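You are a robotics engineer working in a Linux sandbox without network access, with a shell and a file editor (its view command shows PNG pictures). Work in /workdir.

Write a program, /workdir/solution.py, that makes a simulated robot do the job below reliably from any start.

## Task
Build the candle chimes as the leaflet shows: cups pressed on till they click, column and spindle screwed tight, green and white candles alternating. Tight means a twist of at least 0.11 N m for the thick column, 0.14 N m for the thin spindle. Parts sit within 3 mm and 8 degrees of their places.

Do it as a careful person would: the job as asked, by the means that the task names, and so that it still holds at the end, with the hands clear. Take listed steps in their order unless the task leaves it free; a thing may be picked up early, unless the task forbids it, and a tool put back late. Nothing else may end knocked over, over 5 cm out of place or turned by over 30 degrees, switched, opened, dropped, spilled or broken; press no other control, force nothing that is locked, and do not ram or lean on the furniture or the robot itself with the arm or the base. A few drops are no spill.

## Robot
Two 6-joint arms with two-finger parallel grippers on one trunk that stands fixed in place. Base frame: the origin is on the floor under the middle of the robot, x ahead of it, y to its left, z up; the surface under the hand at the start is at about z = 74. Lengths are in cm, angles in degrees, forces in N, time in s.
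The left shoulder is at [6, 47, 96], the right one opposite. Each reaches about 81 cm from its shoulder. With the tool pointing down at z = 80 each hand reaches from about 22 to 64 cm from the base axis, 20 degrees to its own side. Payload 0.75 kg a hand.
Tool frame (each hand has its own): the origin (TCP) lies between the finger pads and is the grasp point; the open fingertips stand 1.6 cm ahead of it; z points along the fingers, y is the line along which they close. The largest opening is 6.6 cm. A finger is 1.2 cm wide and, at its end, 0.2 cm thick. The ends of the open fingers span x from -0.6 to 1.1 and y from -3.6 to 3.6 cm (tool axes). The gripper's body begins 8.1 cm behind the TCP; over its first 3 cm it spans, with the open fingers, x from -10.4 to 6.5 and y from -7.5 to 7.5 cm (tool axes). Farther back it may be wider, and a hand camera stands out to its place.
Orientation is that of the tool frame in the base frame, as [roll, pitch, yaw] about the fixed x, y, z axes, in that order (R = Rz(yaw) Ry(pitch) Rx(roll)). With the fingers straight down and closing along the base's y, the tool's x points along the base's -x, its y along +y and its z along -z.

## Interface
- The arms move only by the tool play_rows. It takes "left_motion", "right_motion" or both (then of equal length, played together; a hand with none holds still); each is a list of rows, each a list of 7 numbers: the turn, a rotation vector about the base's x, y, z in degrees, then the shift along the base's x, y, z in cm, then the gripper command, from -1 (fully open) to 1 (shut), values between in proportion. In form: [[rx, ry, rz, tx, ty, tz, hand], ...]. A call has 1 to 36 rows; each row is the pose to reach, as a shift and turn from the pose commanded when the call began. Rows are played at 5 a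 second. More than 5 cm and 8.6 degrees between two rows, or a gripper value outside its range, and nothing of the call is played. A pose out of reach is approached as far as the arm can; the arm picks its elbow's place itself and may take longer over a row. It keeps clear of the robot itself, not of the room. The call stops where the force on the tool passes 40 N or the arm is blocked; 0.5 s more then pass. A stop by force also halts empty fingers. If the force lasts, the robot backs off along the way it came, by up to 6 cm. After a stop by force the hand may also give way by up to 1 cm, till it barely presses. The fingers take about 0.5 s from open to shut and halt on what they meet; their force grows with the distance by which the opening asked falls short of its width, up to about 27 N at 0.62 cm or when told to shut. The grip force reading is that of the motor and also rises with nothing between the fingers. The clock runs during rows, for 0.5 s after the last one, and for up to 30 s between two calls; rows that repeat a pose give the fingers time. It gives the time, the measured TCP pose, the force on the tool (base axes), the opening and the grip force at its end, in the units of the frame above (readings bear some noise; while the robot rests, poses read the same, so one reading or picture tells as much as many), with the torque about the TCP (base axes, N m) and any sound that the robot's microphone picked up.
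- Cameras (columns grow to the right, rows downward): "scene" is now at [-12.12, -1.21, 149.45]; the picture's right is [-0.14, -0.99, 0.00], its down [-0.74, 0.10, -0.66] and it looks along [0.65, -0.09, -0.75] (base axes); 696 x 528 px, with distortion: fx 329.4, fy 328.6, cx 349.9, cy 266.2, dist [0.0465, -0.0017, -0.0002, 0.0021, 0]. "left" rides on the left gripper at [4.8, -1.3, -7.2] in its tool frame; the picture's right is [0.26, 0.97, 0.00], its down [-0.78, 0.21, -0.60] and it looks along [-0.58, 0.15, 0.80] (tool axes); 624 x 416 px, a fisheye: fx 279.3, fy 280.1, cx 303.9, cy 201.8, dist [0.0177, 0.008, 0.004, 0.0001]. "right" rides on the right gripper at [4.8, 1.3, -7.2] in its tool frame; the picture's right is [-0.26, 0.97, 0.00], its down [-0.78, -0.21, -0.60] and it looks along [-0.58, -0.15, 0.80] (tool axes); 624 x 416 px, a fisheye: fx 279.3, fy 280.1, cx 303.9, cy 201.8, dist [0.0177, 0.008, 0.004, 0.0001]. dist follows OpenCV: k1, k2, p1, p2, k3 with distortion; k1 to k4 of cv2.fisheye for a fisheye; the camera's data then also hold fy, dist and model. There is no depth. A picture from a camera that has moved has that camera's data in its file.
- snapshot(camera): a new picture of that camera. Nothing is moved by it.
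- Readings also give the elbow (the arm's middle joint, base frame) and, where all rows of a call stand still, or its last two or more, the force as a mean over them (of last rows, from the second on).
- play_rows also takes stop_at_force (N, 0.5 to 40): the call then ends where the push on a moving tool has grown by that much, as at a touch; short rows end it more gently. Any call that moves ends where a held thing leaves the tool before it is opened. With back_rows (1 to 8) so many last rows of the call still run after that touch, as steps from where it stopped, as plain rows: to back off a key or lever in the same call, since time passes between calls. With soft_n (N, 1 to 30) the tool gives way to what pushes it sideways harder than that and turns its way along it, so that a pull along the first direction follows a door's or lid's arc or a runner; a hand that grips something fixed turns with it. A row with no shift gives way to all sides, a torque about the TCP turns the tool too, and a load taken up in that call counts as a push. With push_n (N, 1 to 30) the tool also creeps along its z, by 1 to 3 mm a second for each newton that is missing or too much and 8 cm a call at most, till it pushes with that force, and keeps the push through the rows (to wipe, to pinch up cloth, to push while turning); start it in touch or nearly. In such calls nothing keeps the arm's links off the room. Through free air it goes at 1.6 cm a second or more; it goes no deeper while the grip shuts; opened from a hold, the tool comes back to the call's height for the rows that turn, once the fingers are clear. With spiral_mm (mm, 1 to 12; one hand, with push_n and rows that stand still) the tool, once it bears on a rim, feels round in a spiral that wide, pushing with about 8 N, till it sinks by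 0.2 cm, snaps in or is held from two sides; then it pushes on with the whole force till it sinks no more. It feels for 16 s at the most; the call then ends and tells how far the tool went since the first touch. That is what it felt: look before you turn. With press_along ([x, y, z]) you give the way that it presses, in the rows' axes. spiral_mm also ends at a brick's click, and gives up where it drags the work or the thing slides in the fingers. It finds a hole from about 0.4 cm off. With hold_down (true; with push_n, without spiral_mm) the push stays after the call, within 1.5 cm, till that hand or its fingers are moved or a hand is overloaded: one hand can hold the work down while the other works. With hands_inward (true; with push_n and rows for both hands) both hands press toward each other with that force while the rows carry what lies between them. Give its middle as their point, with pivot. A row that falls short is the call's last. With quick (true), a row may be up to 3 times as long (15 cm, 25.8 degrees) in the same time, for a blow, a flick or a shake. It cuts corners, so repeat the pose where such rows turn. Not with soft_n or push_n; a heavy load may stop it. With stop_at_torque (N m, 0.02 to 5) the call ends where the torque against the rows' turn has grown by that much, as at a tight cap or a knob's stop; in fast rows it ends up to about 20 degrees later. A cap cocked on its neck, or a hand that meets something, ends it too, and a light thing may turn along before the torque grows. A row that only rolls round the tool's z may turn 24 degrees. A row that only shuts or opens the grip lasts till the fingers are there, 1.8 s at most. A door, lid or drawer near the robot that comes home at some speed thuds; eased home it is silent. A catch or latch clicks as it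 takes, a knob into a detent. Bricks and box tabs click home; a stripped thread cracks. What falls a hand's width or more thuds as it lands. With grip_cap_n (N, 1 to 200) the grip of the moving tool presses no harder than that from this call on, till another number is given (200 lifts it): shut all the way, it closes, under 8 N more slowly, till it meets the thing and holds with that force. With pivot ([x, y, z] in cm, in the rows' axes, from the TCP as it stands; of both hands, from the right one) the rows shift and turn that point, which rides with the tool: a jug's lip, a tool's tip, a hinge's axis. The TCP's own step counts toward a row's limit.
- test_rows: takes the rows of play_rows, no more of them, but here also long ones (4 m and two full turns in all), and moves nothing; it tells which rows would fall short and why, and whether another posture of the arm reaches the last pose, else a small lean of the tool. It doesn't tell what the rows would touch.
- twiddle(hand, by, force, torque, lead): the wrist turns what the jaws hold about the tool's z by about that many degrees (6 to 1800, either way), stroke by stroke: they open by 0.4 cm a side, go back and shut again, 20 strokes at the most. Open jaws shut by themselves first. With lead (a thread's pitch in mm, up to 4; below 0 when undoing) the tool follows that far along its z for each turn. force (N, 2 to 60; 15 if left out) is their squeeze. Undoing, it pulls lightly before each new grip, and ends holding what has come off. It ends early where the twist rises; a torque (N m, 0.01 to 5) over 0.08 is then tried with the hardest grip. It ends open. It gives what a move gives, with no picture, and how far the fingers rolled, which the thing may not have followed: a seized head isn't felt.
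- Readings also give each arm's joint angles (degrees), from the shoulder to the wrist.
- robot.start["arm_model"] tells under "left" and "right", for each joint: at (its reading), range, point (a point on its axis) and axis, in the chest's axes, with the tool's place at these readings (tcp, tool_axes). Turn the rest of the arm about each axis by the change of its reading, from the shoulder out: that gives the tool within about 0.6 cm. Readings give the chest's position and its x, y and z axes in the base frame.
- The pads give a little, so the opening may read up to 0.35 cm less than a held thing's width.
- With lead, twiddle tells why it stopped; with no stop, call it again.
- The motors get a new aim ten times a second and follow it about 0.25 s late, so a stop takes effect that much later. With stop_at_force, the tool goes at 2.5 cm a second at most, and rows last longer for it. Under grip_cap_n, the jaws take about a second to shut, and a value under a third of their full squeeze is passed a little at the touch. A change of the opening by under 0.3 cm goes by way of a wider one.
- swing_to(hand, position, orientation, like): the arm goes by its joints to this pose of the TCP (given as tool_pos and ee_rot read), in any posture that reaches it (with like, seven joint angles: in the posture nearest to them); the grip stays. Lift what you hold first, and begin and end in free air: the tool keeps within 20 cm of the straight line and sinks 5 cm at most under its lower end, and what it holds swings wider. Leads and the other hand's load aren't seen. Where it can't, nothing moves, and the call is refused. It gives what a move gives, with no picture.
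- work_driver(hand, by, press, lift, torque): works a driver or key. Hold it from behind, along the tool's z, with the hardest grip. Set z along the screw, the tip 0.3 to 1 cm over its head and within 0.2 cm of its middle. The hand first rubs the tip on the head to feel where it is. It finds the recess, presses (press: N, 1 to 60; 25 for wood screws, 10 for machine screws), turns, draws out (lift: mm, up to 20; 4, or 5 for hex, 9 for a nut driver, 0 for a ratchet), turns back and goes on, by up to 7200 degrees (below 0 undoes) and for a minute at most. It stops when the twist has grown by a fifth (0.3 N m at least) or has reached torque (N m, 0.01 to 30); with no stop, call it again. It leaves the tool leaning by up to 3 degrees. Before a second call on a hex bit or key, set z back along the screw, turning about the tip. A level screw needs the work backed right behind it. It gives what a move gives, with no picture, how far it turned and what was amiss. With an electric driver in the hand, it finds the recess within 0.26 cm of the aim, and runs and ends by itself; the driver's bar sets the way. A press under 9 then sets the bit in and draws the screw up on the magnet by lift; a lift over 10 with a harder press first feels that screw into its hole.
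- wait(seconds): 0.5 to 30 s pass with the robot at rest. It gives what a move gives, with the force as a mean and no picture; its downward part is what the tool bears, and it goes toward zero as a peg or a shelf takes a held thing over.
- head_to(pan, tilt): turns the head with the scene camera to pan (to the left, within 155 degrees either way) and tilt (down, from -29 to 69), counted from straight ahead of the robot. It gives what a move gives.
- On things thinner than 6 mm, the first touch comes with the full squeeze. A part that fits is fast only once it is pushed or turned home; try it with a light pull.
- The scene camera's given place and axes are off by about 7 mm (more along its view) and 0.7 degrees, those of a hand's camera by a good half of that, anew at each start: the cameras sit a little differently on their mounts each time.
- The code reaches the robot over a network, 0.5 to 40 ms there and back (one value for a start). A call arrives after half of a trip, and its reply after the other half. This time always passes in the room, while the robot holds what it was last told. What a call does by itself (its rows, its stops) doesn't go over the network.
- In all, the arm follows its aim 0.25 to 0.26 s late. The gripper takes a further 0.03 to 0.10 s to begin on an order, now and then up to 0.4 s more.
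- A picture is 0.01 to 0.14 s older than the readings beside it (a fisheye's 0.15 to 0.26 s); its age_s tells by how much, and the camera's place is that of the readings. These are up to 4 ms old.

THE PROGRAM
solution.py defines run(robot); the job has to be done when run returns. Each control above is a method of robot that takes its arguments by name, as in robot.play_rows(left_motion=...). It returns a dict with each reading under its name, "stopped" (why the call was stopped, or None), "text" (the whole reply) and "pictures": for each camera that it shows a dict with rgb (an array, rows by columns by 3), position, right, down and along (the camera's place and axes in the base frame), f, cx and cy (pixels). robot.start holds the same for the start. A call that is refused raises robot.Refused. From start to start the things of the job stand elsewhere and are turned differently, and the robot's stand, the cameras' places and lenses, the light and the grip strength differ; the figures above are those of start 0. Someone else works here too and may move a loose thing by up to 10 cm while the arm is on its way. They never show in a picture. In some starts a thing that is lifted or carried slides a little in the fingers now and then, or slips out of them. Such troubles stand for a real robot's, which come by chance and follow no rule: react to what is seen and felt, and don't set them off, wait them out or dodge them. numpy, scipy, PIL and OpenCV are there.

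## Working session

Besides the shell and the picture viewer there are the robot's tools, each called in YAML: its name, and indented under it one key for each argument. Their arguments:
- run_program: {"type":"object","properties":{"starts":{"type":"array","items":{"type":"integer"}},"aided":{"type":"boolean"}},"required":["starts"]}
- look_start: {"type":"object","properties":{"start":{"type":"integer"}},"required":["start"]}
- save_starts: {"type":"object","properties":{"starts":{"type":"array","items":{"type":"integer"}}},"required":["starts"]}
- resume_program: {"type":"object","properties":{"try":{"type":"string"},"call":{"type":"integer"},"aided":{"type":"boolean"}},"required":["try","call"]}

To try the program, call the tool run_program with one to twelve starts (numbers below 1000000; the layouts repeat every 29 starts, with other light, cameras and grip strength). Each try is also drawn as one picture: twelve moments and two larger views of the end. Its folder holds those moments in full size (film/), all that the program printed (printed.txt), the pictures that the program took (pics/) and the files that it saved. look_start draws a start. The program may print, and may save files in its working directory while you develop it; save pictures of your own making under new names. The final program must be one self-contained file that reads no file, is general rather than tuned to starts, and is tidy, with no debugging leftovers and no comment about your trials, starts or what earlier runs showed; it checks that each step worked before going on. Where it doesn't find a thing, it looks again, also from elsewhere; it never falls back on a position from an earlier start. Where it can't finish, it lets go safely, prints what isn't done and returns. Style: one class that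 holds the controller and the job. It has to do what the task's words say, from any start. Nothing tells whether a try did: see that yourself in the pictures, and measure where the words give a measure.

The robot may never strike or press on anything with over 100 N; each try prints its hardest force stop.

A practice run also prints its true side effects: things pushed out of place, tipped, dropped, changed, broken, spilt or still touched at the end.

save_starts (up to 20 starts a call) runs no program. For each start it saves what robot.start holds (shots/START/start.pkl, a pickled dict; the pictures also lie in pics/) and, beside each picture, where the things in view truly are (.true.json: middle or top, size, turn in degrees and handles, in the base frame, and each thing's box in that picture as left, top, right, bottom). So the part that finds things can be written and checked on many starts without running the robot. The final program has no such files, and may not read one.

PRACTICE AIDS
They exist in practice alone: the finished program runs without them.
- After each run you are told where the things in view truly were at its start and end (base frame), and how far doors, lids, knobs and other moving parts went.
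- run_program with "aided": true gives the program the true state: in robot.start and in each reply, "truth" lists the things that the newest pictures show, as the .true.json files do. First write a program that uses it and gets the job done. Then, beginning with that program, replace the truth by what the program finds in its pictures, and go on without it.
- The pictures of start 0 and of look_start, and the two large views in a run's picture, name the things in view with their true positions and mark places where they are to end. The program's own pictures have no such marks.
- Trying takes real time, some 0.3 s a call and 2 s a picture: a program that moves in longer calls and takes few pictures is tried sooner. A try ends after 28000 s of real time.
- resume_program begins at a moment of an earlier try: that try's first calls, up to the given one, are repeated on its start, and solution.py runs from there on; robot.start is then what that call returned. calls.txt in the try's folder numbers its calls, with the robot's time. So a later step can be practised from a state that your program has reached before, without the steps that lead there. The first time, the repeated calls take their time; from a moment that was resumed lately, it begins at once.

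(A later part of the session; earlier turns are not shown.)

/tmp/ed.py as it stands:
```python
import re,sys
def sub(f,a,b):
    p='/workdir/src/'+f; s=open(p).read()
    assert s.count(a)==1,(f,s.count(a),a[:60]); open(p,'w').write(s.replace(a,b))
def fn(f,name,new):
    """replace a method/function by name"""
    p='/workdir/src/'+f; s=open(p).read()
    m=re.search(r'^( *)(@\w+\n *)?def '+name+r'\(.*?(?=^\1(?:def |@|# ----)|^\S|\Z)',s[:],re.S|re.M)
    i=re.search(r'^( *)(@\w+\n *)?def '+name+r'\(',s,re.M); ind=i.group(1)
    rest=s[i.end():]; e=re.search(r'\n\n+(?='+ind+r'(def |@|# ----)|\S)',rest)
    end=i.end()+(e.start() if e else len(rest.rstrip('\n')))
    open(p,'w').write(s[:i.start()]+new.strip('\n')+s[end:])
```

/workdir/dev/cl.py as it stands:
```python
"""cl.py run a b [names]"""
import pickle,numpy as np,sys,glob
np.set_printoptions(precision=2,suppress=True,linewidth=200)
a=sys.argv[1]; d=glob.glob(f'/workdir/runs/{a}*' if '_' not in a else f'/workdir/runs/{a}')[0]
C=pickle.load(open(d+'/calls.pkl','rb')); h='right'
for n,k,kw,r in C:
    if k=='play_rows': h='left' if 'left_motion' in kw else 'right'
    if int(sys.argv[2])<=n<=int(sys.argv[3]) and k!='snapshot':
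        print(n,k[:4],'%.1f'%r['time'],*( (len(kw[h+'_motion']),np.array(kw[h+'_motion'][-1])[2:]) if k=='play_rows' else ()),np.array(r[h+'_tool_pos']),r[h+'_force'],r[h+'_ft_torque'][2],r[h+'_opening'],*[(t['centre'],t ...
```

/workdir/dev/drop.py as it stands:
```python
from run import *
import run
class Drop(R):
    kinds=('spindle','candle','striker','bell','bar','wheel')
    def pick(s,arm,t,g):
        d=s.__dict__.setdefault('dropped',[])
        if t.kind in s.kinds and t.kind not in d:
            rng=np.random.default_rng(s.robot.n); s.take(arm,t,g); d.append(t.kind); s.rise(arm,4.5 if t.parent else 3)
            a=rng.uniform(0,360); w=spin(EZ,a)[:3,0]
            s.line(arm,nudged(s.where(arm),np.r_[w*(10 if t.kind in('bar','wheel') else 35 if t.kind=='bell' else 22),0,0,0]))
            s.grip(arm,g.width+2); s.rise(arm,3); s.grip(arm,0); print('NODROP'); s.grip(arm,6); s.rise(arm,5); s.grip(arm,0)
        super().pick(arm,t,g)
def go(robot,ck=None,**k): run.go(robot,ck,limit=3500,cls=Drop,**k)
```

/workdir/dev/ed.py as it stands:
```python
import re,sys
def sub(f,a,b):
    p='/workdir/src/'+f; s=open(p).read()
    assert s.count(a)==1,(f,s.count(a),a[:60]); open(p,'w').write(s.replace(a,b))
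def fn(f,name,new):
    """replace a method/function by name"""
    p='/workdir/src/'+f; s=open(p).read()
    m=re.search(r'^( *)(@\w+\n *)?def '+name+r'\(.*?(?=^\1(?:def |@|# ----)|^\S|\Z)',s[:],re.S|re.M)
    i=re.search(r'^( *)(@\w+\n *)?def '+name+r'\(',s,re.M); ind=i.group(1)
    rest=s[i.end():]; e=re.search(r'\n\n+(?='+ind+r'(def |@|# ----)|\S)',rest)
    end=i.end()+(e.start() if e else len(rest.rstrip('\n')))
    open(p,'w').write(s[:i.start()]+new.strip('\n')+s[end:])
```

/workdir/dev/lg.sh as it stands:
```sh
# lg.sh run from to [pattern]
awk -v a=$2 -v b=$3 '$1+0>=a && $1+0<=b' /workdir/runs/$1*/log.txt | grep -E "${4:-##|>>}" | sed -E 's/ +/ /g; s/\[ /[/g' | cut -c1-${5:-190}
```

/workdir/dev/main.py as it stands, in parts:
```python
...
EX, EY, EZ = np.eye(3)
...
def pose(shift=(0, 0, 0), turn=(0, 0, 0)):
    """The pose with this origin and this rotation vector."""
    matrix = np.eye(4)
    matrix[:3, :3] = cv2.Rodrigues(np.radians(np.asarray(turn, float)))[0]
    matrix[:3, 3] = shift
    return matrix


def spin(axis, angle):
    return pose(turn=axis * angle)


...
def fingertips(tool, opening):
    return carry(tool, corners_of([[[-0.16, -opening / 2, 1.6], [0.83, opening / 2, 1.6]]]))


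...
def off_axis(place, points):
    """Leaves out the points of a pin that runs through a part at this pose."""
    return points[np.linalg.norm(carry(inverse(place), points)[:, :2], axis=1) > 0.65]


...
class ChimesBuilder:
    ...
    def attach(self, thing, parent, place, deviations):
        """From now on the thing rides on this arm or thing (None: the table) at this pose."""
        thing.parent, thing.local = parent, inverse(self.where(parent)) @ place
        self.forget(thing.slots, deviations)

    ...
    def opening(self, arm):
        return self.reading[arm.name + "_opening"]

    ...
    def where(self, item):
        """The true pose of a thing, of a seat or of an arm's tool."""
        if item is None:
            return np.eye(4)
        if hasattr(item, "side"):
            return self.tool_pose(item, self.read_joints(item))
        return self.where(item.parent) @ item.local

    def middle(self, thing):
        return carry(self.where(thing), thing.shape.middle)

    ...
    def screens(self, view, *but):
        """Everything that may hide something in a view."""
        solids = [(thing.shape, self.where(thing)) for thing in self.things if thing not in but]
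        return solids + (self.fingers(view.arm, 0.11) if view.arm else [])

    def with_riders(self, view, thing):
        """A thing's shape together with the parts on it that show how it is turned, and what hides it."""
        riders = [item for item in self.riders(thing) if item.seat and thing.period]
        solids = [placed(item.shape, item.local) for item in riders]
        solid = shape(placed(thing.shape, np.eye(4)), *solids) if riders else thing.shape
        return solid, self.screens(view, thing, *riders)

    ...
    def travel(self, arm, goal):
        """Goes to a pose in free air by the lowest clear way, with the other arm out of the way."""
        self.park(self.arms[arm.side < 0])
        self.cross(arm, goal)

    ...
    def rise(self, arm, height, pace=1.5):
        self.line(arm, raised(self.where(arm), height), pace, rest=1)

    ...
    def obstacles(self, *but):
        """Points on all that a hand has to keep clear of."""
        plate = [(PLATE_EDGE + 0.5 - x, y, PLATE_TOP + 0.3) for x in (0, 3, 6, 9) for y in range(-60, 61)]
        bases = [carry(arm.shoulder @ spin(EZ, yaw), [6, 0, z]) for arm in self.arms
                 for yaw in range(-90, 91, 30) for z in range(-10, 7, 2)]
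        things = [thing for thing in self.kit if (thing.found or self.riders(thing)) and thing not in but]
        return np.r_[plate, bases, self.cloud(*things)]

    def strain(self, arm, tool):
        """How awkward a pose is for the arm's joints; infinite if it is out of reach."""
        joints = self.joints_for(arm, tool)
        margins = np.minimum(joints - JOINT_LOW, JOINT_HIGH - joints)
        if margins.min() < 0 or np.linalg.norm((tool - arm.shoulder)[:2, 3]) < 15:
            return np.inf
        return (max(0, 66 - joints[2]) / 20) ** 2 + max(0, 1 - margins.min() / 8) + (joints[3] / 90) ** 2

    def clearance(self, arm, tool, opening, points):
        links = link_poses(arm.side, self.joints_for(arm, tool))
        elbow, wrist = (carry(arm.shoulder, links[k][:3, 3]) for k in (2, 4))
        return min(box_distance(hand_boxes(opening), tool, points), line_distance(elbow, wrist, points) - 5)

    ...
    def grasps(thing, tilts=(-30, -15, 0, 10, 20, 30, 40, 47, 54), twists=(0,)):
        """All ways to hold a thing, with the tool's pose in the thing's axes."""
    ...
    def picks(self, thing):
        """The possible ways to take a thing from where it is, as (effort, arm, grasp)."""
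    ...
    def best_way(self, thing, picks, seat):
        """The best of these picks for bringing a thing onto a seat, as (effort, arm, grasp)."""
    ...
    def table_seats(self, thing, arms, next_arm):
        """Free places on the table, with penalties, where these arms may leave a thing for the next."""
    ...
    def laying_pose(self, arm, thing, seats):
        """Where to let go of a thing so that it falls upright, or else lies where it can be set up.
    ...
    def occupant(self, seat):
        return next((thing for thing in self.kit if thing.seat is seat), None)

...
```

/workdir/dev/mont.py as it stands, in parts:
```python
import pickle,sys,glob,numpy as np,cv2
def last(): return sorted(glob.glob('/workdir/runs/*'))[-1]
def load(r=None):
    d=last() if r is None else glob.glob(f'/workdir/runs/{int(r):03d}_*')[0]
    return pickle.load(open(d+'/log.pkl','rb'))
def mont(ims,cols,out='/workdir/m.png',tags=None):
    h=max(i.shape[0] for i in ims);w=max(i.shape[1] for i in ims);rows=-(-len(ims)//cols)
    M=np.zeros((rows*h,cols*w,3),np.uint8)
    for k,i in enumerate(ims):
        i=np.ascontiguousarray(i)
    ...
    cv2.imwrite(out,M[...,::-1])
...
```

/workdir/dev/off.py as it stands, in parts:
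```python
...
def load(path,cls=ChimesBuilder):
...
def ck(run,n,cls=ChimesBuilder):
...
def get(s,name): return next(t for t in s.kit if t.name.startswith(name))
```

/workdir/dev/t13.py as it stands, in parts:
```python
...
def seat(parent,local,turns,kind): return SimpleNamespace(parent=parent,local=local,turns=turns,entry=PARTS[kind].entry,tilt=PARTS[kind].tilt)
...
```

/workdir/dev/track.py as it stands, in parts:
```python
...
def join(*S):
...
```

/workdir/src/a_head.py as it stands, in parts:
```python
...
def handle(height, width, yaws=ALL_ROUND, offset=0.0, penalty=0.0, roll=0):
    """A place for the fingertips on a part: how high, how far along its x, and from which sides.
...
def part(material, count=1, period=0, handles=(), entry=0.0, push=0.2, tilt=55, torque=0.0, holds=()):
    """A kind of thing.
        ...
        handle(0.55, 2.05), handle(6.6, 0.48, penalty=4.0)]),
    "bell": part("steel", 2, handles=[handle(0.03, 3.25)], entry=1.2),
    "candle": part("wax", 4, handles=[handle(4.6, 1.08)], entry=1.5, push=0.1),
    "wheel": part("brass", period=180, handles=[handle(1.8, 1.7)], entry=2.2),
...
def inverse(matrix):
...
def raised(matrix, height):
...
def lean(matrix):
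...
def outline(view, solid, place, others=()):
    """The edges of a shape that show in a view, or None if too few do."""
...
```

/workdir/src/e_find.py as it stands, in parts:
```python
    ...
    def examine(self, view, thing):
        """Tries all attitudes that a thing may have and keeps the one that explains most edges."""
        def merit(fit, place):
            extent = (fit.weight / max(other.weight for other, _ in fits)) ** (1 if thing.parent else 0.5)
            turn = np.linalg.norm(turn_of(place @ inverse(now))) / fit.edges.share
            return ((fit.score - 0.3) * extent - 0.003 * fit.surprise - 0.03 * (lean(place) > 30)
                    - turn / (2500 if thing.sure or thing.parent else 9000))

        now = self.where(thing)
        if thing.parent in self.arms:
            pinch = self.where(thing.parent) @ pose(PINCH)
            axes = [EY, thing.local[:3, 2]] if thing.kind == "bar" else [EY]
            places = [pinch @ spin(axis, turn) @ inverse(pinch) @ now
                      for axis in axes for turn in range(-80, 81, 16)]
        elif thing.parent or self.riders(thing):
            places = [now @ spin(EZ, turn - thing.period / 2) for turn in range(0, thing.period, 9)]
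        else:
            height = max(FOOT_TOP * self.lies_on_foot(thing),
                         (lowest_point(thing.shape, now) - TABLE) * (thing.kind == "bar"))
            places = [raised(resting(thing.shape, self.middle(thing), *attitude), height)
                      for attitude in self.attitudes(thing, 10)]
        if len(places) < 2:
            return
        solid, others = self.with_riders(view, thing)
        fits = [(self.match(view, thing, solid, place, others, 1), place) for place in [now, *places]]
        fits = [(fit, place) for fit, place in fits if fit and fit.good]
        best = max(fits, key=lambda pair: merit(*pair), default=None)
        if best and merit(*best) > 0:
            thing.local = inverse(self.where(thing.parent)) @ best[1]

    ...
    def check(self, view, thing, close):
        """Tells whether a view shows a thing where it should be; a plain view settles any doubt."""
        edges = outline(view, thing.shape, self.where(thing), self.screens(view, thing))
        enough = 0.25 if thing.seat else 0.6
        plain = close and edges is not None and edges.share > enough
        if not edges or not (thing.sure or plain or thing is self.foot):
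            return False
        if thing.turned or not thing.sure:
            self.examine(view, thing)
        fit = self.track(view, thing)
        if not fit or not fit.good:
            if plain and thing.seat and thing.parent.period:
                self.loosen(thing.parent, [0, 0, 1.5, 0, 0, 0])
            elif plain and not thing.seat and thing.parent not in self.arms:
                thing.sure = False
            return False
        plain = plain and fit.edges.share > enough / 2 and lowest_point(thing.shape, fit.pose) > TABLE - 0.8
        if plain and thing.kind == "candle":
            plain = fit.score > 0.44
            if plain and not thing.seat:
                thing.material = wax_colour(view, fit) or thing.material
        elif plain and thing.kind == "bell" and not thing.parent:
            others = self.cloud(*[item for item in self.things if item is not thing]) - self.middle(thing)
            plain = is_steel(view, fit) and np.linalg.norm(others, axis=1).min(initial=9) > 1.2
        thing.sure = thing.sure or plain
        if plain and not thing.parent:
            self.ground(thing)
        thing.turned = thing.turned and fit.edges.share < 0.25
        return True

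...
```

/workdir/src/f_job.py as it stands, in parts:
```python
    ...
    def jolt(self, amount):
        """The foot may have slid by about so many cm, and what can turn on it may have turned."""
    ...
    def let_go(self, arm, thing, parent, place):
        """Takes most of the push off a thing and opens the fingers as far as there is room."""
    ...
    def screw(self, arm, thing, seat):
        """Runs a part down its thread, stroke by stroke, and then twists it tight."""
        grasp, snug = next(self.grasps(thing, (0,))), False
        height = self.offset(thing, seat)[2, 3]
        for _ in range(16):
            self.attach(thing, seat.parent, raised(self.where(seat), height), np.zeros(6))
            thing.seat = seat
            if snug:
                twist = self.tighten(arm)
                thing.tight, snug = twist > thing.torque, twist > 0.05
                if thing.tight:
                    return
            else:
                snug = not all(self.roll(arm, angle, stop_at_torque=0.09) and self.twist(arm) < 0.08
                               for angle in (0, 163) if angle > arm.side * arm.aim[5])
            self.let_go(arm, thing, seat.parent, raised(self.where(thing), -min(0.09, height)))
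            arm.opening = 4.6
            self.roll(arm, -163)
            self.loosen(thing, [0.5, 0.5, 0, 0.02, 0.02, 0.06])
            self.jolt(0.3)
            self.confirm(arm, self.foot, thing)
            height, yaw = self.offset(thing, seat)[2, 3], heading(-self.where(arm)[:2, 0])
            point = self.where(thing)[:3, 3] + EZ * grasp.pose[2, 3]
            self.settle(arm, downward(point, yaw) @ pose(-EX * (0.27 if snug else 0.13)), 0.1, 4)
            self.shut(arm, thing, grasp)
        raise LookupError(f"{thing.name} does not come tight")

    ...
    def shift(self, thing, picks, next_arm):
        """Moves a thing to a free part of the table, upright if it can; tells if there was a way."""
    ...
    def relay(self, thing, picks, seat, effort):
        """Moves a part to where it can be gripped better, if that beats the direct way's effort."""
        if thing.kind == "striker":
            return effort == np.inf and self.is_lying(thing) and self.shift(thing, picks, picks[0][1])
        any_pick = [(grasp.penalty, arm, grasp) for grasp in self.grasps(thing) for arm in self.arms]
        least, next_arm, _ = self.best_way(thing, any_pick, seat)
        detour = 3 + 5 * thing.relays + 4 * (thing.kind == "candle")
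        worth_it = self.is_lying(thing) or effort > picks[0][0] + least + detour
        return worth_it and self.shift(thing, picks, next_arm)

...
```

```bash
cd /workdir; sh dev/lg.sh 042_start64 150 262 '##|>>' 150 | grep -v -E "taken|picked" | head -50;  sh dev/lg.sh 042_start64 215 270 'foot 1 est' 170 | head -30; cat dev/sh.py
```

```text
153 ## left [-0. -0. 0.01] cup 4 est [37.46 4.78 76.21] yaw 2.1 lean 0.1 | true [38.0, 4.5, 76.2] 106.0 0 t=301
153 ## take right spindle 1 tilt 30 w 2.05 [15.23 53.32 68.25 27.91 40.53 113.03] t=301
163 ## lower spindle 1 on [28.59 14. ] t=320
165 ## SAY Trying again: spindle 1 is not where it was.
168 >> ["stopped in row 6 (right hand): the force on the tool changed by as much as was asked; the commanded pose now lies on the row's line, as far a
170 ## lose spindle 1 est [28.3 -14.17 83.45] yaw 175.4 lean 1.6 t=342
174 ## sight 0s spindle[28. -17.]94 t=349
178 ## take right spindle 1 tilt 64 w 2.05 [45.23 26.26 129.32 88.63 20.96 77.3 ] t=360
187 ## lower spindle 1 on [28.59 -16. ] t=380
187 ## lowered False [1.36 2.79 3.72] F [5.2, 6.0, -8.1] [45.11 21.29 130.23 79.94 20.42 86.76] t=380
187 ## lower spindle 1 on [28.59 -20. ] t=380
187 ## lowered False [1.36 6.79 3.72] F [5.2, 6.0, -8.1] [45.11 21.29 130.23 79.94 20.42 86.76] t=380
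187 ## lower spindle 1 on [28.59 -24. ] t=380
187 ## lowered False [1.36 10.79 3.72] F [5.2, 6.0, -8.1] [45.11 21.29 130.23 79.94 20.42 86.76] t=380
187 ## lower spindle 1 on [32.59 -22. ] t=380
187 ## lowered False [-2.64 8.79 3.72] F [5.2, 6.0, -8.1] [45.11 21.29 130.23 79.94 20.42 86.76] t=380
187 ## lower spindle 1 on [32.59 -18. ] t=380
187 ## lowered False [-2.64 4.79 3.72] F [5.2, 6.0, -8.1] [45.11 21.29 130.23 79.94 20.42 86.76] t=380
187 ## lower spindle 1 on [32.59 -26. ] t=380
187 ## lowered False [-2.64 12.79 3.72] F [5.2, 6.0, -8.1] [45.11 21.29 130.23 79.94 20.42 86.76] t=380
192 ## lose spindle 1 est [28.58 -16.05 78.33] yaw -137.3 lean 11.8 t=394
196 ## sight 0s spindle[29. -17.]0 t=402
198 ## take left column 1 tilt 0 w 2.05 [45.95 32.49 98.86 -2.06 46.5 -103.69] t=406
211 ## lower column 1 on foot 1 t=432
218 ## lowered True [0. -0.02 0.3 ] F [-5.3, 11.8, 7.0] [60.02 48.03 64.94 -2.62 64.31 156.24] t=443
219 ## roll 0.09 True q6 0 tw -0.03 2.1 [-178.0, 179.0, 107.0, None] t=446
220 ## roll 0.09 True q6 -162 tw -0.03 2.1 [-178.0, 17.0, 107.0, None] t=448
228 ## roll 0.09 True q6 -0 tw -0.04 2.1 [-178.0, -146.0, 107.0, None] t=458
229 ## roll 0.09 True q6 -162 tw 0.02 2.1 [-179.0, 52.0, 107.0, None] t=460
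237 ## roll 0.09 True q6 -0 tw 0.01 2.07 [-179.0, -107.0, 107.0, None] t=472
238 ## roll 0.09 True q6 -162 tw 0.03 2.07 [-179.0, 91.0, 107.0, None] t=474
246 ## roll 0.09 True q6 1 tw 0.07 2.13 [-179.0, -27.0, 107.0, None] t=484
247 >> ['stopped in row 7 (left hand): the held thing left the tool; the commanded pose is now the measured one']
247 ## roll 0.09 False q6 -156 tw -0.11 0.0 [173.0, -34.0, 107.0, None] t=487
253 ## lose foot 1 est [33.79 1.41 75.1 ] yaw 1.7 lean 0.0 | true [35.6, -4.1, 75.1] -179.0 0 t=494
253 ## SAY Trying again: foot 1 is not where it was.
257 ## sight 0s foot[35. -4.]0 t=505
261 ## lose foot 1 est [35.09 -3.89 75.1 ] yaw 1.3 lean 0.0 | true [35.6, -4.1, 75.1] -179.0 0 t=513
216 fit ok sc 0.74 sur 2.1 vis 0.46 d 15 [0.09 -0.02 -0.07 -0.01 0.01 0.07] foot 1 est [33.9 0.92 75.1 ] yaw 2.2 lean 0.0 | true [34.4, 0.7, 75.1] -178.0 0
218 fit ok sc 0.75 sur 1.9 vis 0.44 d 14 [0.04 -0.01 0.05 0.01 0.02 0.05] foot 1 est [33.91 0.93 75.1 ] yaw 2.2 lean 0.0 | true [34.4, 0.7, 75.1] -178.0 0
225 fit ok sc 0.72 sur 1.7 vis 0.73 d 14 [0.13 -0.18 0.51 -0.01 0.11 0.07] foot 1 est [33.89 1.02 75.1 ] yaw 2.7 lean 0.0 | true [34.4, 0.7, 75.1] -178.0 0
234 fit ok sc 0.71 sur 1.0 vis 0.72 d 14 [0. -0.09 -0.67 -0.04 0.24 0.04] foot 1 est [33.84 1.25 75.1 ] yaw 2.0 lean 0.0 | true [34.4, 0.9, 75.1] -179.0 0
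243 fit ok sc 0.71 sur 0.5 vis 0.75 d 14 [0.03 -0.08 -0.29 -0.07 0.17 0.02] foot 1 est [33.77 1.42 75.1 ] yaw 1.8 lean 0.0 | true [34.3, 1.1, 75.1] -179.0 0
253 fit BAD sc 0.09 sur 5.5 vis 0.72 d 14 [-0.03 0.11 -4.65 0.52 -0.4 -0.02] foot 1 est [33.79 1.41 75.1 ] yaw 1.7 lean 0.0 | true [35.6, -4.1, 75.1] -179.0 0
253 ## lose foot 1 est [33.79 1.41 75.1 ] yaw 1.7 lean 0.0 | true [35.6, -4.1, 75.1] -179.0 0 t=494
259 fit ok sc 0.60 sur 0.8 vis 0.94 d 20 [-0.05 -0.05 4.22 0.04 -0.06 -0.03] foot 1 est [35.11 -3.87 75.1 ] yaw 1.2 lean 0.0 | true [35.6, -4.1, 75.1] -179.0 0
261 fit ok sc 0.54 sur 0.7 vis 0.93 d 20 [-0.05 -0. -0.04 -0.05 -0. 0.02] foot 1 est [35.07 -3.86 75.1 ] yaw 1.2 lean 0.0 | true [35.6, -4.1, 75.1] -179.0 0
261 ## lose foot 1 est [35.09 -3.89 75.1 ] yaw 1.3 lean 0.0 | true [35.6, -4.1, 75.1] -179.0 0 t=513
"""sh.py run n ... [run n ...] [-z]: montage of overlays"""
import sys,glob,cv2; sys.path.insert(0,'/workdir/dev')
from mont import *
z='-z' in sys.argv; fs=[]; tags=[]
for a in sys.argv[1:]:
    if '_' in a: d=a
    elif a[0]!='-': fs.append(f'/workdir/runs/{d}/ov/{int(a):04d}.jpg'); tags.append(d.split('start')[1]+':'+a)
ims=[cv2.imread(f)[...,::-1] for f in fs]
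if z: ims=[i[220:680,330:950] for i in ims]
elif len(ims)>1: ims=[cv2.resize(i,(624,416),interpolation=cv2.INTER_AREA) for i in ims]
mont(ims,min(len(ims),2 if len(ims)==4 else 3),tags=tags)
```

```bash
cd /workdir; python3 dev/cl.py 042_start64 236 249 | cut -c1-220; grep -h "## roll 0.09" runs/04[012]*/log.txt | sed -E 's/ +/ /g' | awk '{print $5, $9}' | sort | uniq -c | awk '{printf "%s:%s×%s ", $2,$3,$1}'; echo; sh dev/lg.sh 042_start64 158 168 'spindle|misfit' 170
```

```text
236 play 469.1 2 [ 0.07 -0.05  0.03 -0.79  1.  ] [34.05  0.16 79.96] [-4.9, 5.7, -0.4] -0.03 2.07 
237 play 471.6 7 [-161.67    0.      0.      0.      1.  ] [34.04  0.12 79.94] [-5.1, 8.1, 0.4] 0.06 2.07 
238 play 473.5 7 [-162.35    0.      0.      0.      1.  ] [33.95  0.27 79.88] [1.3, -1.3, -0.4] 0.08 2.07 
239 play 474.2 1 [ 0.36 -0.1   0.04 -0.04  1.  ] [33.94  0.27 79.88] [1.9, -1.2, -0.7] 0.01 2.07 
240 play 475.2 2 [-0.25 -0.07  0.02 -0.03 -0.11] [33.93  0.34 79.91] [-6.1, 9.8, -1.2] -0.02 3.66 
241 play 477.1 7 [162.36   0.     0.     0.    -0.39] [33.95  0.16 80.12] [-4.8, 6.7, -0.1] -0.01 4.56 
242 play 479.2 8 [162.36   0.     0.     0.    -0.39] [34.12  0.13 80.06] [4.6, -6.9, -0.5] 0.03 4.56 
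244 play 480.9 3 [-0.35  0.12  0.06  0.72 -0.39] [33.96  0.31 79.76] [10.9, -18.1, -4.9] 0.02 4.56 
245 play 481.8 2 [ 0.12 -0.12 -0.03 -0.85  1.  ] [33.96  0.33 79.76] [6.6, -13.3, 1.9] 0.04 2.07 
246 play 484.1 7 [-162.27    0.      0.      0.      1.  ] [33.94  0.28 79.75] [-4.9, 7.8, 0.5] 0.12 2.13 
247 play 487.4 7 [-162.4    0.     0.     0.     1. ] [34.23 -0.15 80.12] [-0.2, 0.3, -0.8] -0.05 0.0 
248 play 488.1 1 [0. 0. 0. 0. 1.] [34.23 -0.15 80.12] [-0.5, -0.4, 0.0] -0.07 0.0 
249 play 489.0 2 [-0.    0.    0.    0.    0.52] [34.22 -0.1  80.12] [2.7, -5.8, 0.5] 0.03 1.59 
False:-0.08×1 False:-0.09×1 False:-0.10×1 False:-0.11×3 False:-0.12×2 False:-0.14×2 False:-0.15×2 False:-0.16×2 False:-0.17×5 False:-0.18×3 False:-0.19×2 False:-0.20×1 False:-0.21×3 False:-0.22×1 False:-0.23×4 False:-0.24×4 False:-0.25×4 False:-0.26×2 False:-0.27×2 False:-0.28×1 False:-0.29×1 False:-0.30×2 True:-0.00×16 True:-0.01×48 True:-0.02×48 True:-0.03×58 True:-0.04×56 True:-0.05×50 True:-0.06×23 True:-0.07×19 True:-0.08×16 True:-0.09×6 True:-0.10×8 True:-0.11×3 True:0.00×25 True:0.01×30 True:0.02×28 True:0.03×20 True:0.04×2 True:0.05×2 True:0.06×3 True:0.07×2 
158 fit ok sc 0.75 sur 0.8 vis 1.00 d 11 [0.2 -0.1 0. 0.04 -0.01 -0.01] spindle 1 est [63.11 -24.95 78.27] yaw 0.0 lean 0.0
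163 fit ok sc 0.74 sur 0.1 vis 0.91 d 10 [-0.06 -0.26 -0.13 0.01 -0.02 0.01] spindle 1 est [63.13 -24.99 80.77] yaw -0.3 lean 0.4
163 ## lower spindle 1 on [28.59 14. ] t=320
165 fit BAD sc 0.13 sur 9.2 vis 0.81 d 10 [3.58 -0.12 -0.02 0.01 0.02 0.34] spindle 1 est [28.82 15.02 83.97] yaw 29.4 lean 3.8
165 ## SAY Trying again: spindle 1 is not where it was.
```

```bash
cd /workdir; python3 dev/sh.py 042_start64 163 165 042_start60 528 042_start65 696 042_start63 120 258 2>&1 | tail -1; ls runs/042_start60/ov | tail -4; ls runs/042_start65/ov | tail -4;  ls runs/042_start63/ov | tail -4; sh dev/lg.sh 042_start63 80 262 '## (lose|rum|take |SAY|sight|left)' 150 | head -50
```

```text
0528.jpg
0528.pkl
0530.jpg
0530.pkl
0696.jpg
0696.pkl
0698.jpg
0698.pkl
0258.jpg
0258.pkl
0260.jpg
0260.pkl
84 ## lose cup 3 est [30.72 -2.73 85.71] yaw -11.0 lean 0.4 | true [30.8, -2.7, 76.3] 116.0 0 t=196
84 ## SAY Trying again: cup 3 has left the fingers.
88 ## take left cup 3 tilt 10 w 2.0 [63.53 45.88 73.17 0.12 49.98 11.97] t=201
100 ## lose cup 3 est [27.13 -3.45 85.79] yaw -10.9 lean 0.1 | true [34.6, -24.2, 75.4] -18.0 0 t=216
100 ## SAY Trying again: cup 3 has left the fingers.
108 ## sight 0s t=234
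110 ## rummage 40s False cup 3 est [27.13 -3.45 85.79] yaw -10.9 lean 0.1 | true [34.6, -24.2, 75.4] -18.0 0 t=242
112 ## rummage 42s True cup 3 est [33.62 7.97 76.17] yaw -54.9 lean 67.2 | true [38.5, 26.0, 75.4] -13.0 0 t=275
117 ## take left cup 3 tilt 20 w 2.0 [40.53 33.54 108.41 60.77 37.58 66.82] t=327
120 ## lose cup 3 est [32.09 8.36 76.3 ] yaw 160.9 lean 54.6 t=338
120 ## SAY Trying again: cup 3 is not where it was.
127 ## sight 0s t=360
129 ## rummage 34s False cup 3 est [32.09 8.36 76.3 ] yaw 160.9 lean 54.6 | true [38.5, 26.0, 75.4] -13.0 0 t=368
131 ## rummage 33s False cup 3 est [32.09 8.36 76.3 ] yaw 160.9 lean 54.6 | true [38.5, 26.0, 75.4] -13.0 0 t=402
133 ## rummage 34s False cup 3 est [32.09 8.36 76.3 ] yaw 160.9 lean 54.6 | true [38.5, 26.0, 75.4] -13.0 0 t=436
149 ## sight 0s t=512
152 ## sight 0s cup[79. 0.]104 t=522
154 ## take right cup 4 tilt 0 w 2.0 [39.7 25.35 116.07 -2.43 38.63 -5.65] t=526
176 ## left [-0. -0. -0.01] cup 4 est [30.73 -2.7 76.19] yaw 4.2 lean 0.1 | true [30.9, -2.8, 76.2] -4.0 0 t=557
176 ## take left cup 2 tilt 10 w 2.0 [26.94 27.35 112.45 18.18 41.02 -101.87] t=557
197 ## left [-0. -0. 0.] cup 2 est [38.07 -2.11 76.2 ] yaw 4.5 lean 0.1 | true [38.2, -2.2, 76.2] 56.0 0 t=594
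197 ## take left cup 1 tilt 0 w 2.0 [14.68 42.95 80.98 2.97 55.4 -42.56] t=594
220 ## left [-0. 0. -0.] cup 1 est [30.14 4.69 76.2 ] yaw 4.3 lean 0.2 | true [30.3, 4.6, 76.2] -36.0 0 t=629
220 ## lose cup 3 est [78.44 0.7 75.85] yaw -30.4 lean 62.3 | true [38.2, -2.2, 76.2] 56.0 0 t=629
225 ## sight 0s t=645
227 ## rummage 34s True cup 3 est [26.28 1.91 76.18] yaw 1.8 lean 103.5 | true [30.3, 4.6, 76.2] -36.0 0 t=654
231 ## lose cup 3 est [26.27 1.9 76.19] yaw -100.0 lean 66.0 t=692
233 ## rummage 31s True cup 3 est [33.6 7.69 76.13] yaw 97.3 lean 105.2 | true [30.3, 4.6, 76.2] -36.0 0 t=700
238 ## lose cup 3 est [33.61 7.69 76.13] yaw 97.3 lean 105.2 | true [30.3, 4.6, 76.2] -36.0 0 t=752
240 ## rummage 36s False cup 3 est [78.44 0.7 75.85] yaw -30.4 lean 62.3 | true [38.2, -2.2, 76.2] 56.0 0 t=758
240 ## sight 0s t=758
255 ## sight 0s t=825
258 ## sight 0s cup[79. 0.]66 t=834
260 ## SAY Cannot go on: no hand can bring cup 3 to its seat.
```

```bash
cd /workdir; python3 dev/sh.py 042_start64 163 165 042_start63 112 117 042_start60 530 042_start65 698 2>&1 | tail -1
```

```text
(no output)
```

View /workdir/m.png

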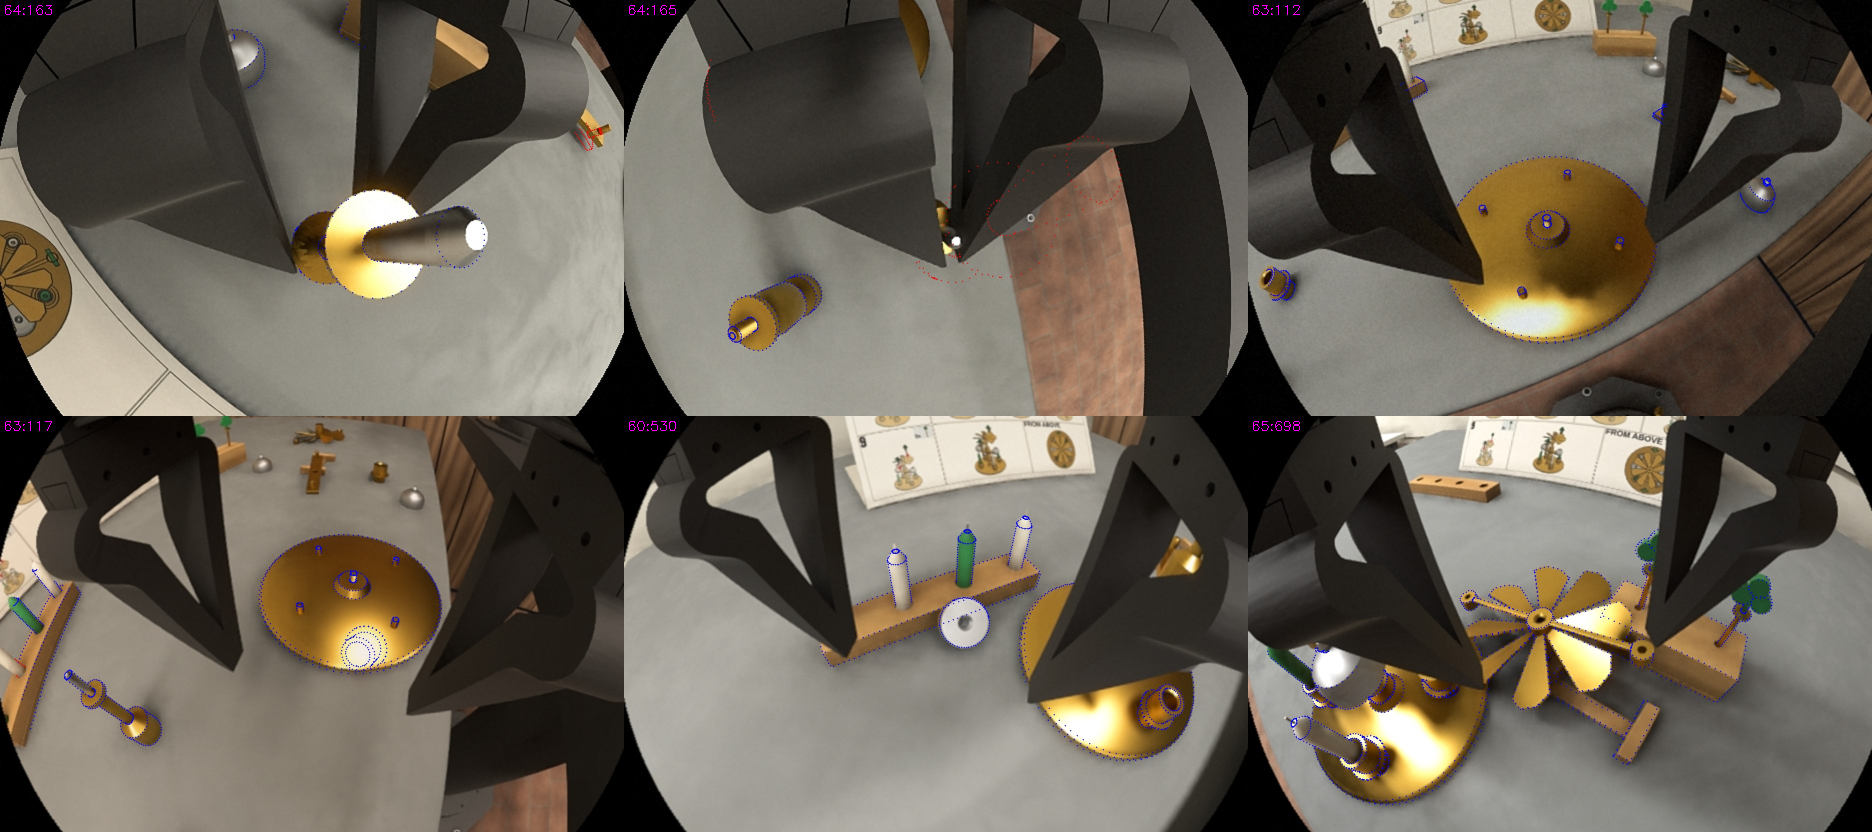

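```bash
cd /workdir; cat > /tmp/e.py <<'E'
import sys; sys.path.insert(0,'/workdir/dev')
from ed import *
sub('a_head.py','''    "bell": part("steel", 2, handles=[handle(0.03, 3.25)], entry=1.2),
''','''    "bell": part("steel", 2, entry=1.2, handles=[
        handle(0.03, 3.25), handle(1.1, 3.25, penalty=3.0, roll=180)]),
''')
sub('e_find.py','''        edges = outline(view, thing.shape, self.where(thing), self.screens(view, thing))
        enough''','''        solid, others = self.with_riders(view, thing)
        edges = outline(view, solid, self.where(thing), others)
        enough''')
sub('f_job.py','''                thing.tight, snug = twist > thing.torque, twist > 0.05
                if thing.tight:
                    return
''','''                thing.tight, snug = twist > thing.torque, twist > 0.05
''')
sub('f_job.py','''            self.let_go(arm, thing, seat.parent, raised(self.where(thing), -min(0.09, height)))
''','''            if self.opening(arm) < 1:
                self.jolt(1)
                self.foot.sure = thing.tight = False
                raise RuntimeError(f"{thing.name} has left the fingers")
            if thing.tight:
                return
            self.let_go(arm, thing, seat.parent, raised(self.where(thing), -min(0.09, height)))
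''')
E
python3 /tmp/e.py; sh dev/build.sh; cat > /tmp/a.py <<'E'
import sys,time; sys.path.insert(0,'/workdir/dev')
from off import *
for run,n,name in (('042_start65',698,'wheel'),('042_start60',530,'bell 2'),('041_start80',79,'cup 4')):
    s,v,t=load(f'/workdir/runs/{run}/ov/{n:04d}.pkl'); th=get(s,name)
    print(run,s.middle(th),lean(s.where(th)),th.sure,th.relays)
    t0=time.time(); P=s.picks(th); print(len(P),[(round(e,1),a.name,g.tilt,g.width) for e,a,g in P[:4]],time.time()-t0)
    if P:
        if s.seats: print(s.best_way(th,P,s.seats[-1])[0])
        e,a,g=min(P,key=lambda w:w[0]+w[2].tilt/6); seats=[x for _,x in s.table_seats(th,[a],a)]
        print(len(seats),[s.best_way(th,P,x)[0] for x in seats])
        s.attach(th,a,s.where(a)@inverse(g.pose),np.zeros(6)); T=s.laying_pose(a,th,seats); print(g.tilt,'->',lean(T@th.local))
E
OMP_NUM_THREADS=1 python3 /tmp/a.py; sh dev/lg.sh 042_start65 675 700 '## (lose|rum|take |SAY|sight|left)' 150; grep -h "## tighten" -B1 runs/04*/log.txt | grep "## roll" | sed -E 's/ +/ /g' | awk '{printf "%s ", $9}'
```

```text
042_start65 [42.45 -7.3  75.7 ] 180.0 False 0
0 [] 0.4032726287841797
042_start60 [38.55 10.22 75.11] 136.0 False 0
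179 [(np.float64(4.3), 'left', 140, 3.25), (np.float64(4.3), 'left', 140, 3.25), (np.float64(4.3), 'left', 136, 3.25), (np.float64(4.4), 'left', 136, 3.25)] 4.512843370437622
inf
6 [inf, inf, inf, inf, inf, inf]
104 -> 136.0
041_start80 [ 36.55 -14.22  75.4 ] 180.0 False 0
737 [(np.float64(4.1), 'right', 176, 2.8), (np.float64(4.1), 'right', 176, 2.8), (np.float64(4.1), 'right', 176, 2.8), (np.float64(4.1), 'right', 176, 2.8)] 6.911369562149048
6 [inf, inf, inf, inf, inf, inf]
124 -> 104.00000000000001
675 ## left [-0.01 -0.03 -0. ] candle 4 est [28.4 -3.21 79.2 ] yaw -2.5 lean 0.2 | true [28.5, -3.0, 79.2] -70.0 0 t=1284
675 ## take right wheel 1 tilt 10 w 1.7 [18.45 29.1 107.56 9.64 33.6 -41.29] t=1284
688 ## lose wheel 1 est [33.51 -2.12 101.01] yaw 179.8 lean 0.4 | true [42.7, -7.1, 75.8] -85.0 170 t=1313
688 ## SAY Trying again: wheel 1 has left the fingers.
692 ## sight 0s wheel[42. -7.]180 t=1319
694 ## lose wheel 1 est [42.41 -7.36 76.01] yaw 94.4 lean 170.2 | true [42.7, -7.1, 75.8] -85.0 170 t=1323
696 ## sight 0s wheel[42. -7.]180 t=1330
698 ## SAY Cannot go on: no hand can bring wheel 1 to its seat.
2.08 2.0 2.11 2.02 2.06 2.0 2.09 2.0 2.08 2.0 2.07 1.99 2.08 2.08 2.06 1.97 2.05 1.98 2.05 2.01 2.08 2.08 2.08 2.01 2.06 2.1 2.08 1.98 2.07 1.99 2.08 1.98 2.09 2.0 2.08 2.02 2.08 2.11 2.1 1.99 2.07 2.07 2.07 2.01 2.07 1.99 2.07 1.99 
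```

```bash
cd /workdir; ls runs/041_start80/*.pkl | tr '\n' ' '; python3 - <<'E'
p='/workdir/dev/drop.py'; s=open(p).read()
s=s.replace("kinds=('spindle','candle','striker','bell','bar','wheel')","kinds=('candle','striker','bar')")
s=s.replace("            a=rng.uniform","""            if t.kind!='bar':
                s.rise(arm,2); ss=s.table_seats(t,[arm],arm); p=ss[rng.integers(len(ss))][1].local[:3,3]+EZ*rng.uniform(3,7)
                s.travel(arm,pose(p-s.where(t)[:3,3])@s.where(arm))
            a=rng.uniform""").replace("35 if t.kind=='bell' else 22","35 if t.kind=='bell' else 6")
open(p,'w').write(s)
E
cat > solution.py <<'E'
import os,sys
os.environ['OMP_NUM_THREADS']='1'; os.environ['OPENBLAS_NUM_THREADS']='1'
sys.path.insert(0,'/workdir/dev')
from run import go
def run(robot): go(robot,'/workdir/runs/041_start80/ck_139.pkl',stop=7)
E
```

```text
runs/041_start80/calls.pkl runs/041_start80/ck_117.pkl runs/041_start80/ck_139.pkl runs/041_start80/ck_144.pkl runs/041_start80/ck_161.pkl runs/041_start80/ck_183.pkl runs/041_start80/ck_44.pkl runs/041_start80/ck_60.pkl runs/041_start80/ck_79.pkl runs/041_start80/ck_97.pkl 
```

resume_program:
  try: "041_start80"
  call: 139
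  aided: true

```text
start 80: the program ran to its end; ended at 300 s after 0 calls; force stops 0; side effects: none; picture: runs/043_start80/film.png
truly, at the start (base frame, cm): chimes foot middle [48.2, -11.4, 75.1], turned -167.0 degrees; green chime candle middle [46.7, 22.0, 77.6], turned -127.0 degrees; white chime candle middle [43.7, 18.0, 77.6], turned -127.0 degrees; green chime candle middle [40.8, 13.9, 77.6], turned -127.0 degrees; white chime candle middle [37.8, 9.9, 77.6], turned -127.0 degrees; bell bar middle [23.0, -40.5, 74.9], turned 99.0 degrees; bell middle [24.1, -22.3, 75.3], turned -111.0 degrees; bell middle [30.8, -44.9, 75.3], turned -11.0 degrees; fan wheel middle [52.4, -50.5, 75.7], turned -173.0 degrees; clover striker middle [57.3, -27.9, 79.0], turned -106.0 degrees; clover striker middle [55.5, -33.8, 79.0], turned -106.0 degrees; candle cup middle [32.7, -0.5, 75.4], turned 122.0 degrees; candle cup middle [62.2, 27.4, 75.4], turned 113.0 degrees; candle cup middle [52.2, 21.0, 75.4], turned -96.0 degrees; candle cup middle [30.9, 22.1, 75.4], turned 41.0 degrees; thick column middle [27.7, 14.7, 77.8], turned -34.0 degrees
truly, at the end (base frame, cm): chimes foot middle [31.6, 1.1, 75.1], turned -168.0 degrees; green chime candle middle [46.7, 22.0, 77.6], turned -127.0 degrees; white chime candle middle [43.7, 18.0, 77.6], turned -127.0 degrees; green chime candle middle [40.8, 13.9, 77.6], turned -127.0 degrees; white chime candle middle [37.8, 9.9, 77.6], turned -127.0 degrees; bell bar middle [23.0, -40.5, 74.9], turned 99.0 degrees; bell middle [24.1, -22.3, 75.3], turned -111.0 degrees; bell middle [30.8, -44.9, 75.3], turned -11.0 degrees; fan wheel middle [52.4, -50.5, 75.7], turned -173.0 degrees;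 clover striker middle [57.3, -27.9, 79.0], turned -106.0 degrees; clover striker middle [55.5, -33.8, 79.0], turned -106.0 degrees; candle cup middle [36.4, -14.1, 75.4], turned 80.0 degrees; candle cup middle [27.2, 3.9, 76.2], turned -146.0 degrees; candle cup middle [28.8, -3.3, 76.2], turned 9.0 degrees; thick column middle [27.7, 14.7, 77.8], turned -34.0 degrees; thin spindle middle [32.4, -13.6, 78.3], turned -133.0 degrees
139   File "/workdir/dev/main.py", line 1206, in table_seats
    + (max(0, self.span(next_arm, spot) - 48 - thing.tilt / 6) / 4) ** 2
              ~~~~~~~~~^^^^^^^^^^^^^^^^
  File "/workdir/dev/main.py", line 1241, in span
    return np.linalg.norm(point[:2] - arm.shoulder[:2, 3])
                                      ^^^^^^^^^^^^
AttributeError: 'NoneType' object has no attribute 'shoulder'

 [] cpu 9
```

```bash
cd /workdir; cat > /tmp/a.py <<'E'
import sys,time; sys.path.insert(0,'/workdir/dev')
from off import *
s=ck('041_start80',144); th=get(s,'cup 4'); seat=s.seats[-1]; print(s.where(seat)[:3,3],len(s.seats))
pts=s.obstacles(th)
for t in s.things: print(t.name,s.middle(t),end='; ')
print()
for a in s.arms:
  for tilt in (-30,-15,0,10,20,30):
    R=[]
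    for yaw in range(0,360,15):
        g=next(s.grasps(th,(tilt,))); tool=s.where(seat)@spin(EZ,yaw)@g.pose; P=off_axis(s.where(seat),pts); tips=fingertips(tool,2.9)[:,2].min()
        R.append('%4.1f'%s.clearance(a,tool,2.9,P[P[:,2]>tips+.1]) if s.strain(a,tool)<np.inf else '   -')
    print(a.name[0],'%3d'%tilt,g.tilt,''.join(R))
E
OMP_NUM_THREADS=1 python3 /tmp/a.py
```

```text
[34.71  5.4  74.8 ] 4
foot 1 [31.84  1.04 75.1 ]; cup 1 [27.47  3.92 76.2 ]; cup 2 [36.19 -1.83 76.2 ]; cup 3 [28.97 -3.32 76.2 ]; cup 4 [ 36.53 -14.18  75.41]; column 1 [28.01 14.63 77.8 ]; bar 1 [ 22.92 -40.43  74.98]; spindle 1 [ 32.54 -13.66  78.27]; bell 1 [ 24.18 -22.33  75.34]; bell 2 [ 30.69 -44.93  75.34]; candle 1 [47.09 21.82 77.6 ]; candle 2 [38.04  9.82 77.61]; candle 3 [41.07 13.81 77.59]; candle 4 [44.07 17.82 77.6 ]; wheel 1 [ 52.17 -50.62  75.7 ]; striker 1 [ 55.49 -34.01  79.03]; striker 2 [ 57.34 -28.18  79.03]; rack 1 [42.6  15.81 74.94]; block 1 [ 56.39 -31.04  75.73]; rest 1 [ 40.  -32.1  74.6]; 
l -30 30  0.0 0.3 0.0 0.0 0.5 0.0 0.0 0.5 0.7 0.2 0.0 0.0 0.0 0.0 1.0 1.9 2.1   -   -   -   -   -   - 0.1
l -15 15  0.8 1.5 2.0 2.1 1.8 1.2 0.3 0.5   - 1.2 1.3 2.0 1.9 2.2 2.7 2.8 2.7 3.0 2.5 1.6 1.3 1.2 0.8 0.3
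l   0 0  1.7 2.5 3.0 3.2 2.8 2.2 1.2   -   - 1.1 0.9 1.0 1.9 2.6 3.0 3.1 2.9 2.3 1.4 0.9 1.0 1.1 0.8 0.8
l  10 10  2.4 3.1 2.9 3.2 2.9 2.9 2.0   -   - 1.2 0.8 0.5 1.2 1.7 2.0 2.2 1.9 1.5 0.8 0.5 1.0 1.2 1.1 1.5
l  20 20  2.9 3.0 2.6 2.7 2.6 3.0 2.5   -   - 1.2 0.8 0.2 0.3 0.8 1.1 1.2 1.0 0.7 0.2 0.5 1.0 1.3 1.5 2.2
l  30 30  2.8 2.7 2.2 2.1 2.2   -   -   -   -   -   - 0.1 0.0 0.0 0.1 0.3 0.0 0.0 0.0 0.5 0.6 0.3 2.0 1.8
r -30 30    -   -   -   -   -   -   -   -   -   - 0.0 0.0 0.0 0.0 1.0 1.9 2.1 2.3 3.1 2.4 1.7   -   -   -
r -15 15    -   -   -   -   -   -   -   -   -   - 1.3 2.0 1.9 2.2 2.7   -   - 3.0 2.5 1.6 1.3   -   -   -
r   0 0    -   -   -   -   -   -   -   -   -   -   - 1.0 1.9 2.6 3.0   -   - 2.3 1.4 0.9 1.0   -   -   -
r  10 10  2.4 3.1 2.9 3.2 2.9 2.9 2.0 1.2 1.1 1.2   -   -   -   -   -   -   -   -   -   -   -   - 1.1 1.5
r  20 20  2.9 3.0 2.6 2.7 2.6 3.0 2.5 1.8 1.4   -   -   -   -   -   -   -   -   -   -   -   -   - 1.5 2.2
r  30 30  2.8 2.7 2.2 2.1 2.2 2.7 2.8 2.3 1.7   -   -   -   -   -   -   -   -   -   -   -   -   - 2.0 1.8
```

```bash
cd /workdir; cat runs/043_start80/log.txt | cut -c1-150| tail; cat > /tmp/a.py <<'E'
import sys,time; sys.path.insert(0,'/workdir/dev')
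from off import *
s=ck('041_start80',139); th=get(s,'cup 4'); seat=s.seats[-1]; print(s.where(seat)[:3,3],len(s.seats),s.done,[ (t.name,bool(t.seat)) for t in s.kit[1:5]])
any_pick=[(g.penalty,a,g) for g in s.grasps(th) for a in s.arms]
print(s.best_way(th,any_pick,seat)[0], s.occupant(seat) is None)
E
OMP_NUM_THREADS=1 python3 /tmp/a.py; sed -n 28,60p dev/harness.py
```

```text
[27.48  3.91 74.8 ] 3 5 [('cup 1', True), ('cup 2', True), ('cup 3', True), ('cup 4', False)]
inf False
        if ckpt:
            d=pickle.load(open(ckpt,'rb')); spy.n=d.pop('n'); s.__dict__.update(d); s.robot=spy
            for t in s.kit: t.shape=SHAPES[t.kind]; vars(t).update({k:v for k,v in vars(PARTS[t.kind]).items() if k!='material'})
        else: super().__init__(spy)
    def state(s):
        d={k:v for k,v in s.__dict__.items() if k not in('robot','cur')}; d['n']=s.robot.n
        sh=[t.shape for t in s.kit]
        for t in s.kit: t.shape=None
        b=pickle.dumps(d)
        for t,x in zip(s.kit,sh): t.shape=x
        return b
    def ckpt(s,tag=''):
        open(f'ck_{s.robot.n}.pkl','wb').write(s.state()); log('CKPT',s.robot.n,tag,s.reading['time'])
    def flush(s):
        if s.cur is not None: cv2.imwrite(f'ov/{s.cur.n:04d}.jpg',s.cur.ov[::-1,::-1,::-1] if s.cur.arm else s.cur.ov[...,::-1],[1,92])
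        s.cur=None
    def view_of(s,picture,arm):
        s.flush(); v=super().view_of(picture,arm); v.n=s.robot.n; v.ov=cv2.resize(v.rgb,None,fx=2,fy=2,interpolation=cv2.INTER_CUBIC); s.cur=v
        cov=s.covariance; s.covariance=np.float32(cov)
        pickle.dump((s.state(),dict(picture,rgb=cv2.imencode('.png',picture['rgb'])[1]),arm and arm.name,s.robot.truth),open(f'ov/{v.n:04d}.pkl','wb')); s.covariance=cov
        return v
    def true(s,thing):
        m=carry(s.where(thing),thing.shape.middle)
        c=[t for t in (s.robot.truth or []) if KIND.get(t['name'])==thing.kind]
        return min(c,key=lambda t:np.linalg.norm(m-t['centre']),default=None)
    def cmp(s,thing):
        W=s.where(thing); m=carry(W,thing.shape.middle); t=s.true(thing)
        return f"{thing.name} est {m} yaw {heading(W[:2,0]):.1f} lean {lean(W):.1f}"+(f" | true {t['centre']} {t['yaw']} {t['tilt']}" if t else '')
    def match(s,view,item,solid,place,*a,**k):
        f=super().match(view,item,solid,place,*a,**k)
        if f: f.item=item
        return f
    def learn(s,view,f):cat: runs/043_start80/log.txt: No such file or directory
```

```bash
cd /workdir; cat > /tmp/e.py <<'E'
import sys; sys.path.insert(0,'/workdir/dev')
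from ed import *
sub('f_job.py','return worth_it and self.shift(thing, picks, next_arm)','return worth_it and least < np.inf and self.shift(thing, picks, next_arm)')
E
python3 /tmp/e.py; sh dev/build.sh; sed -i 's/ck_139/ck_144/; s/stop=7/stop=6/' solution.py
```

```text
(no output)
```

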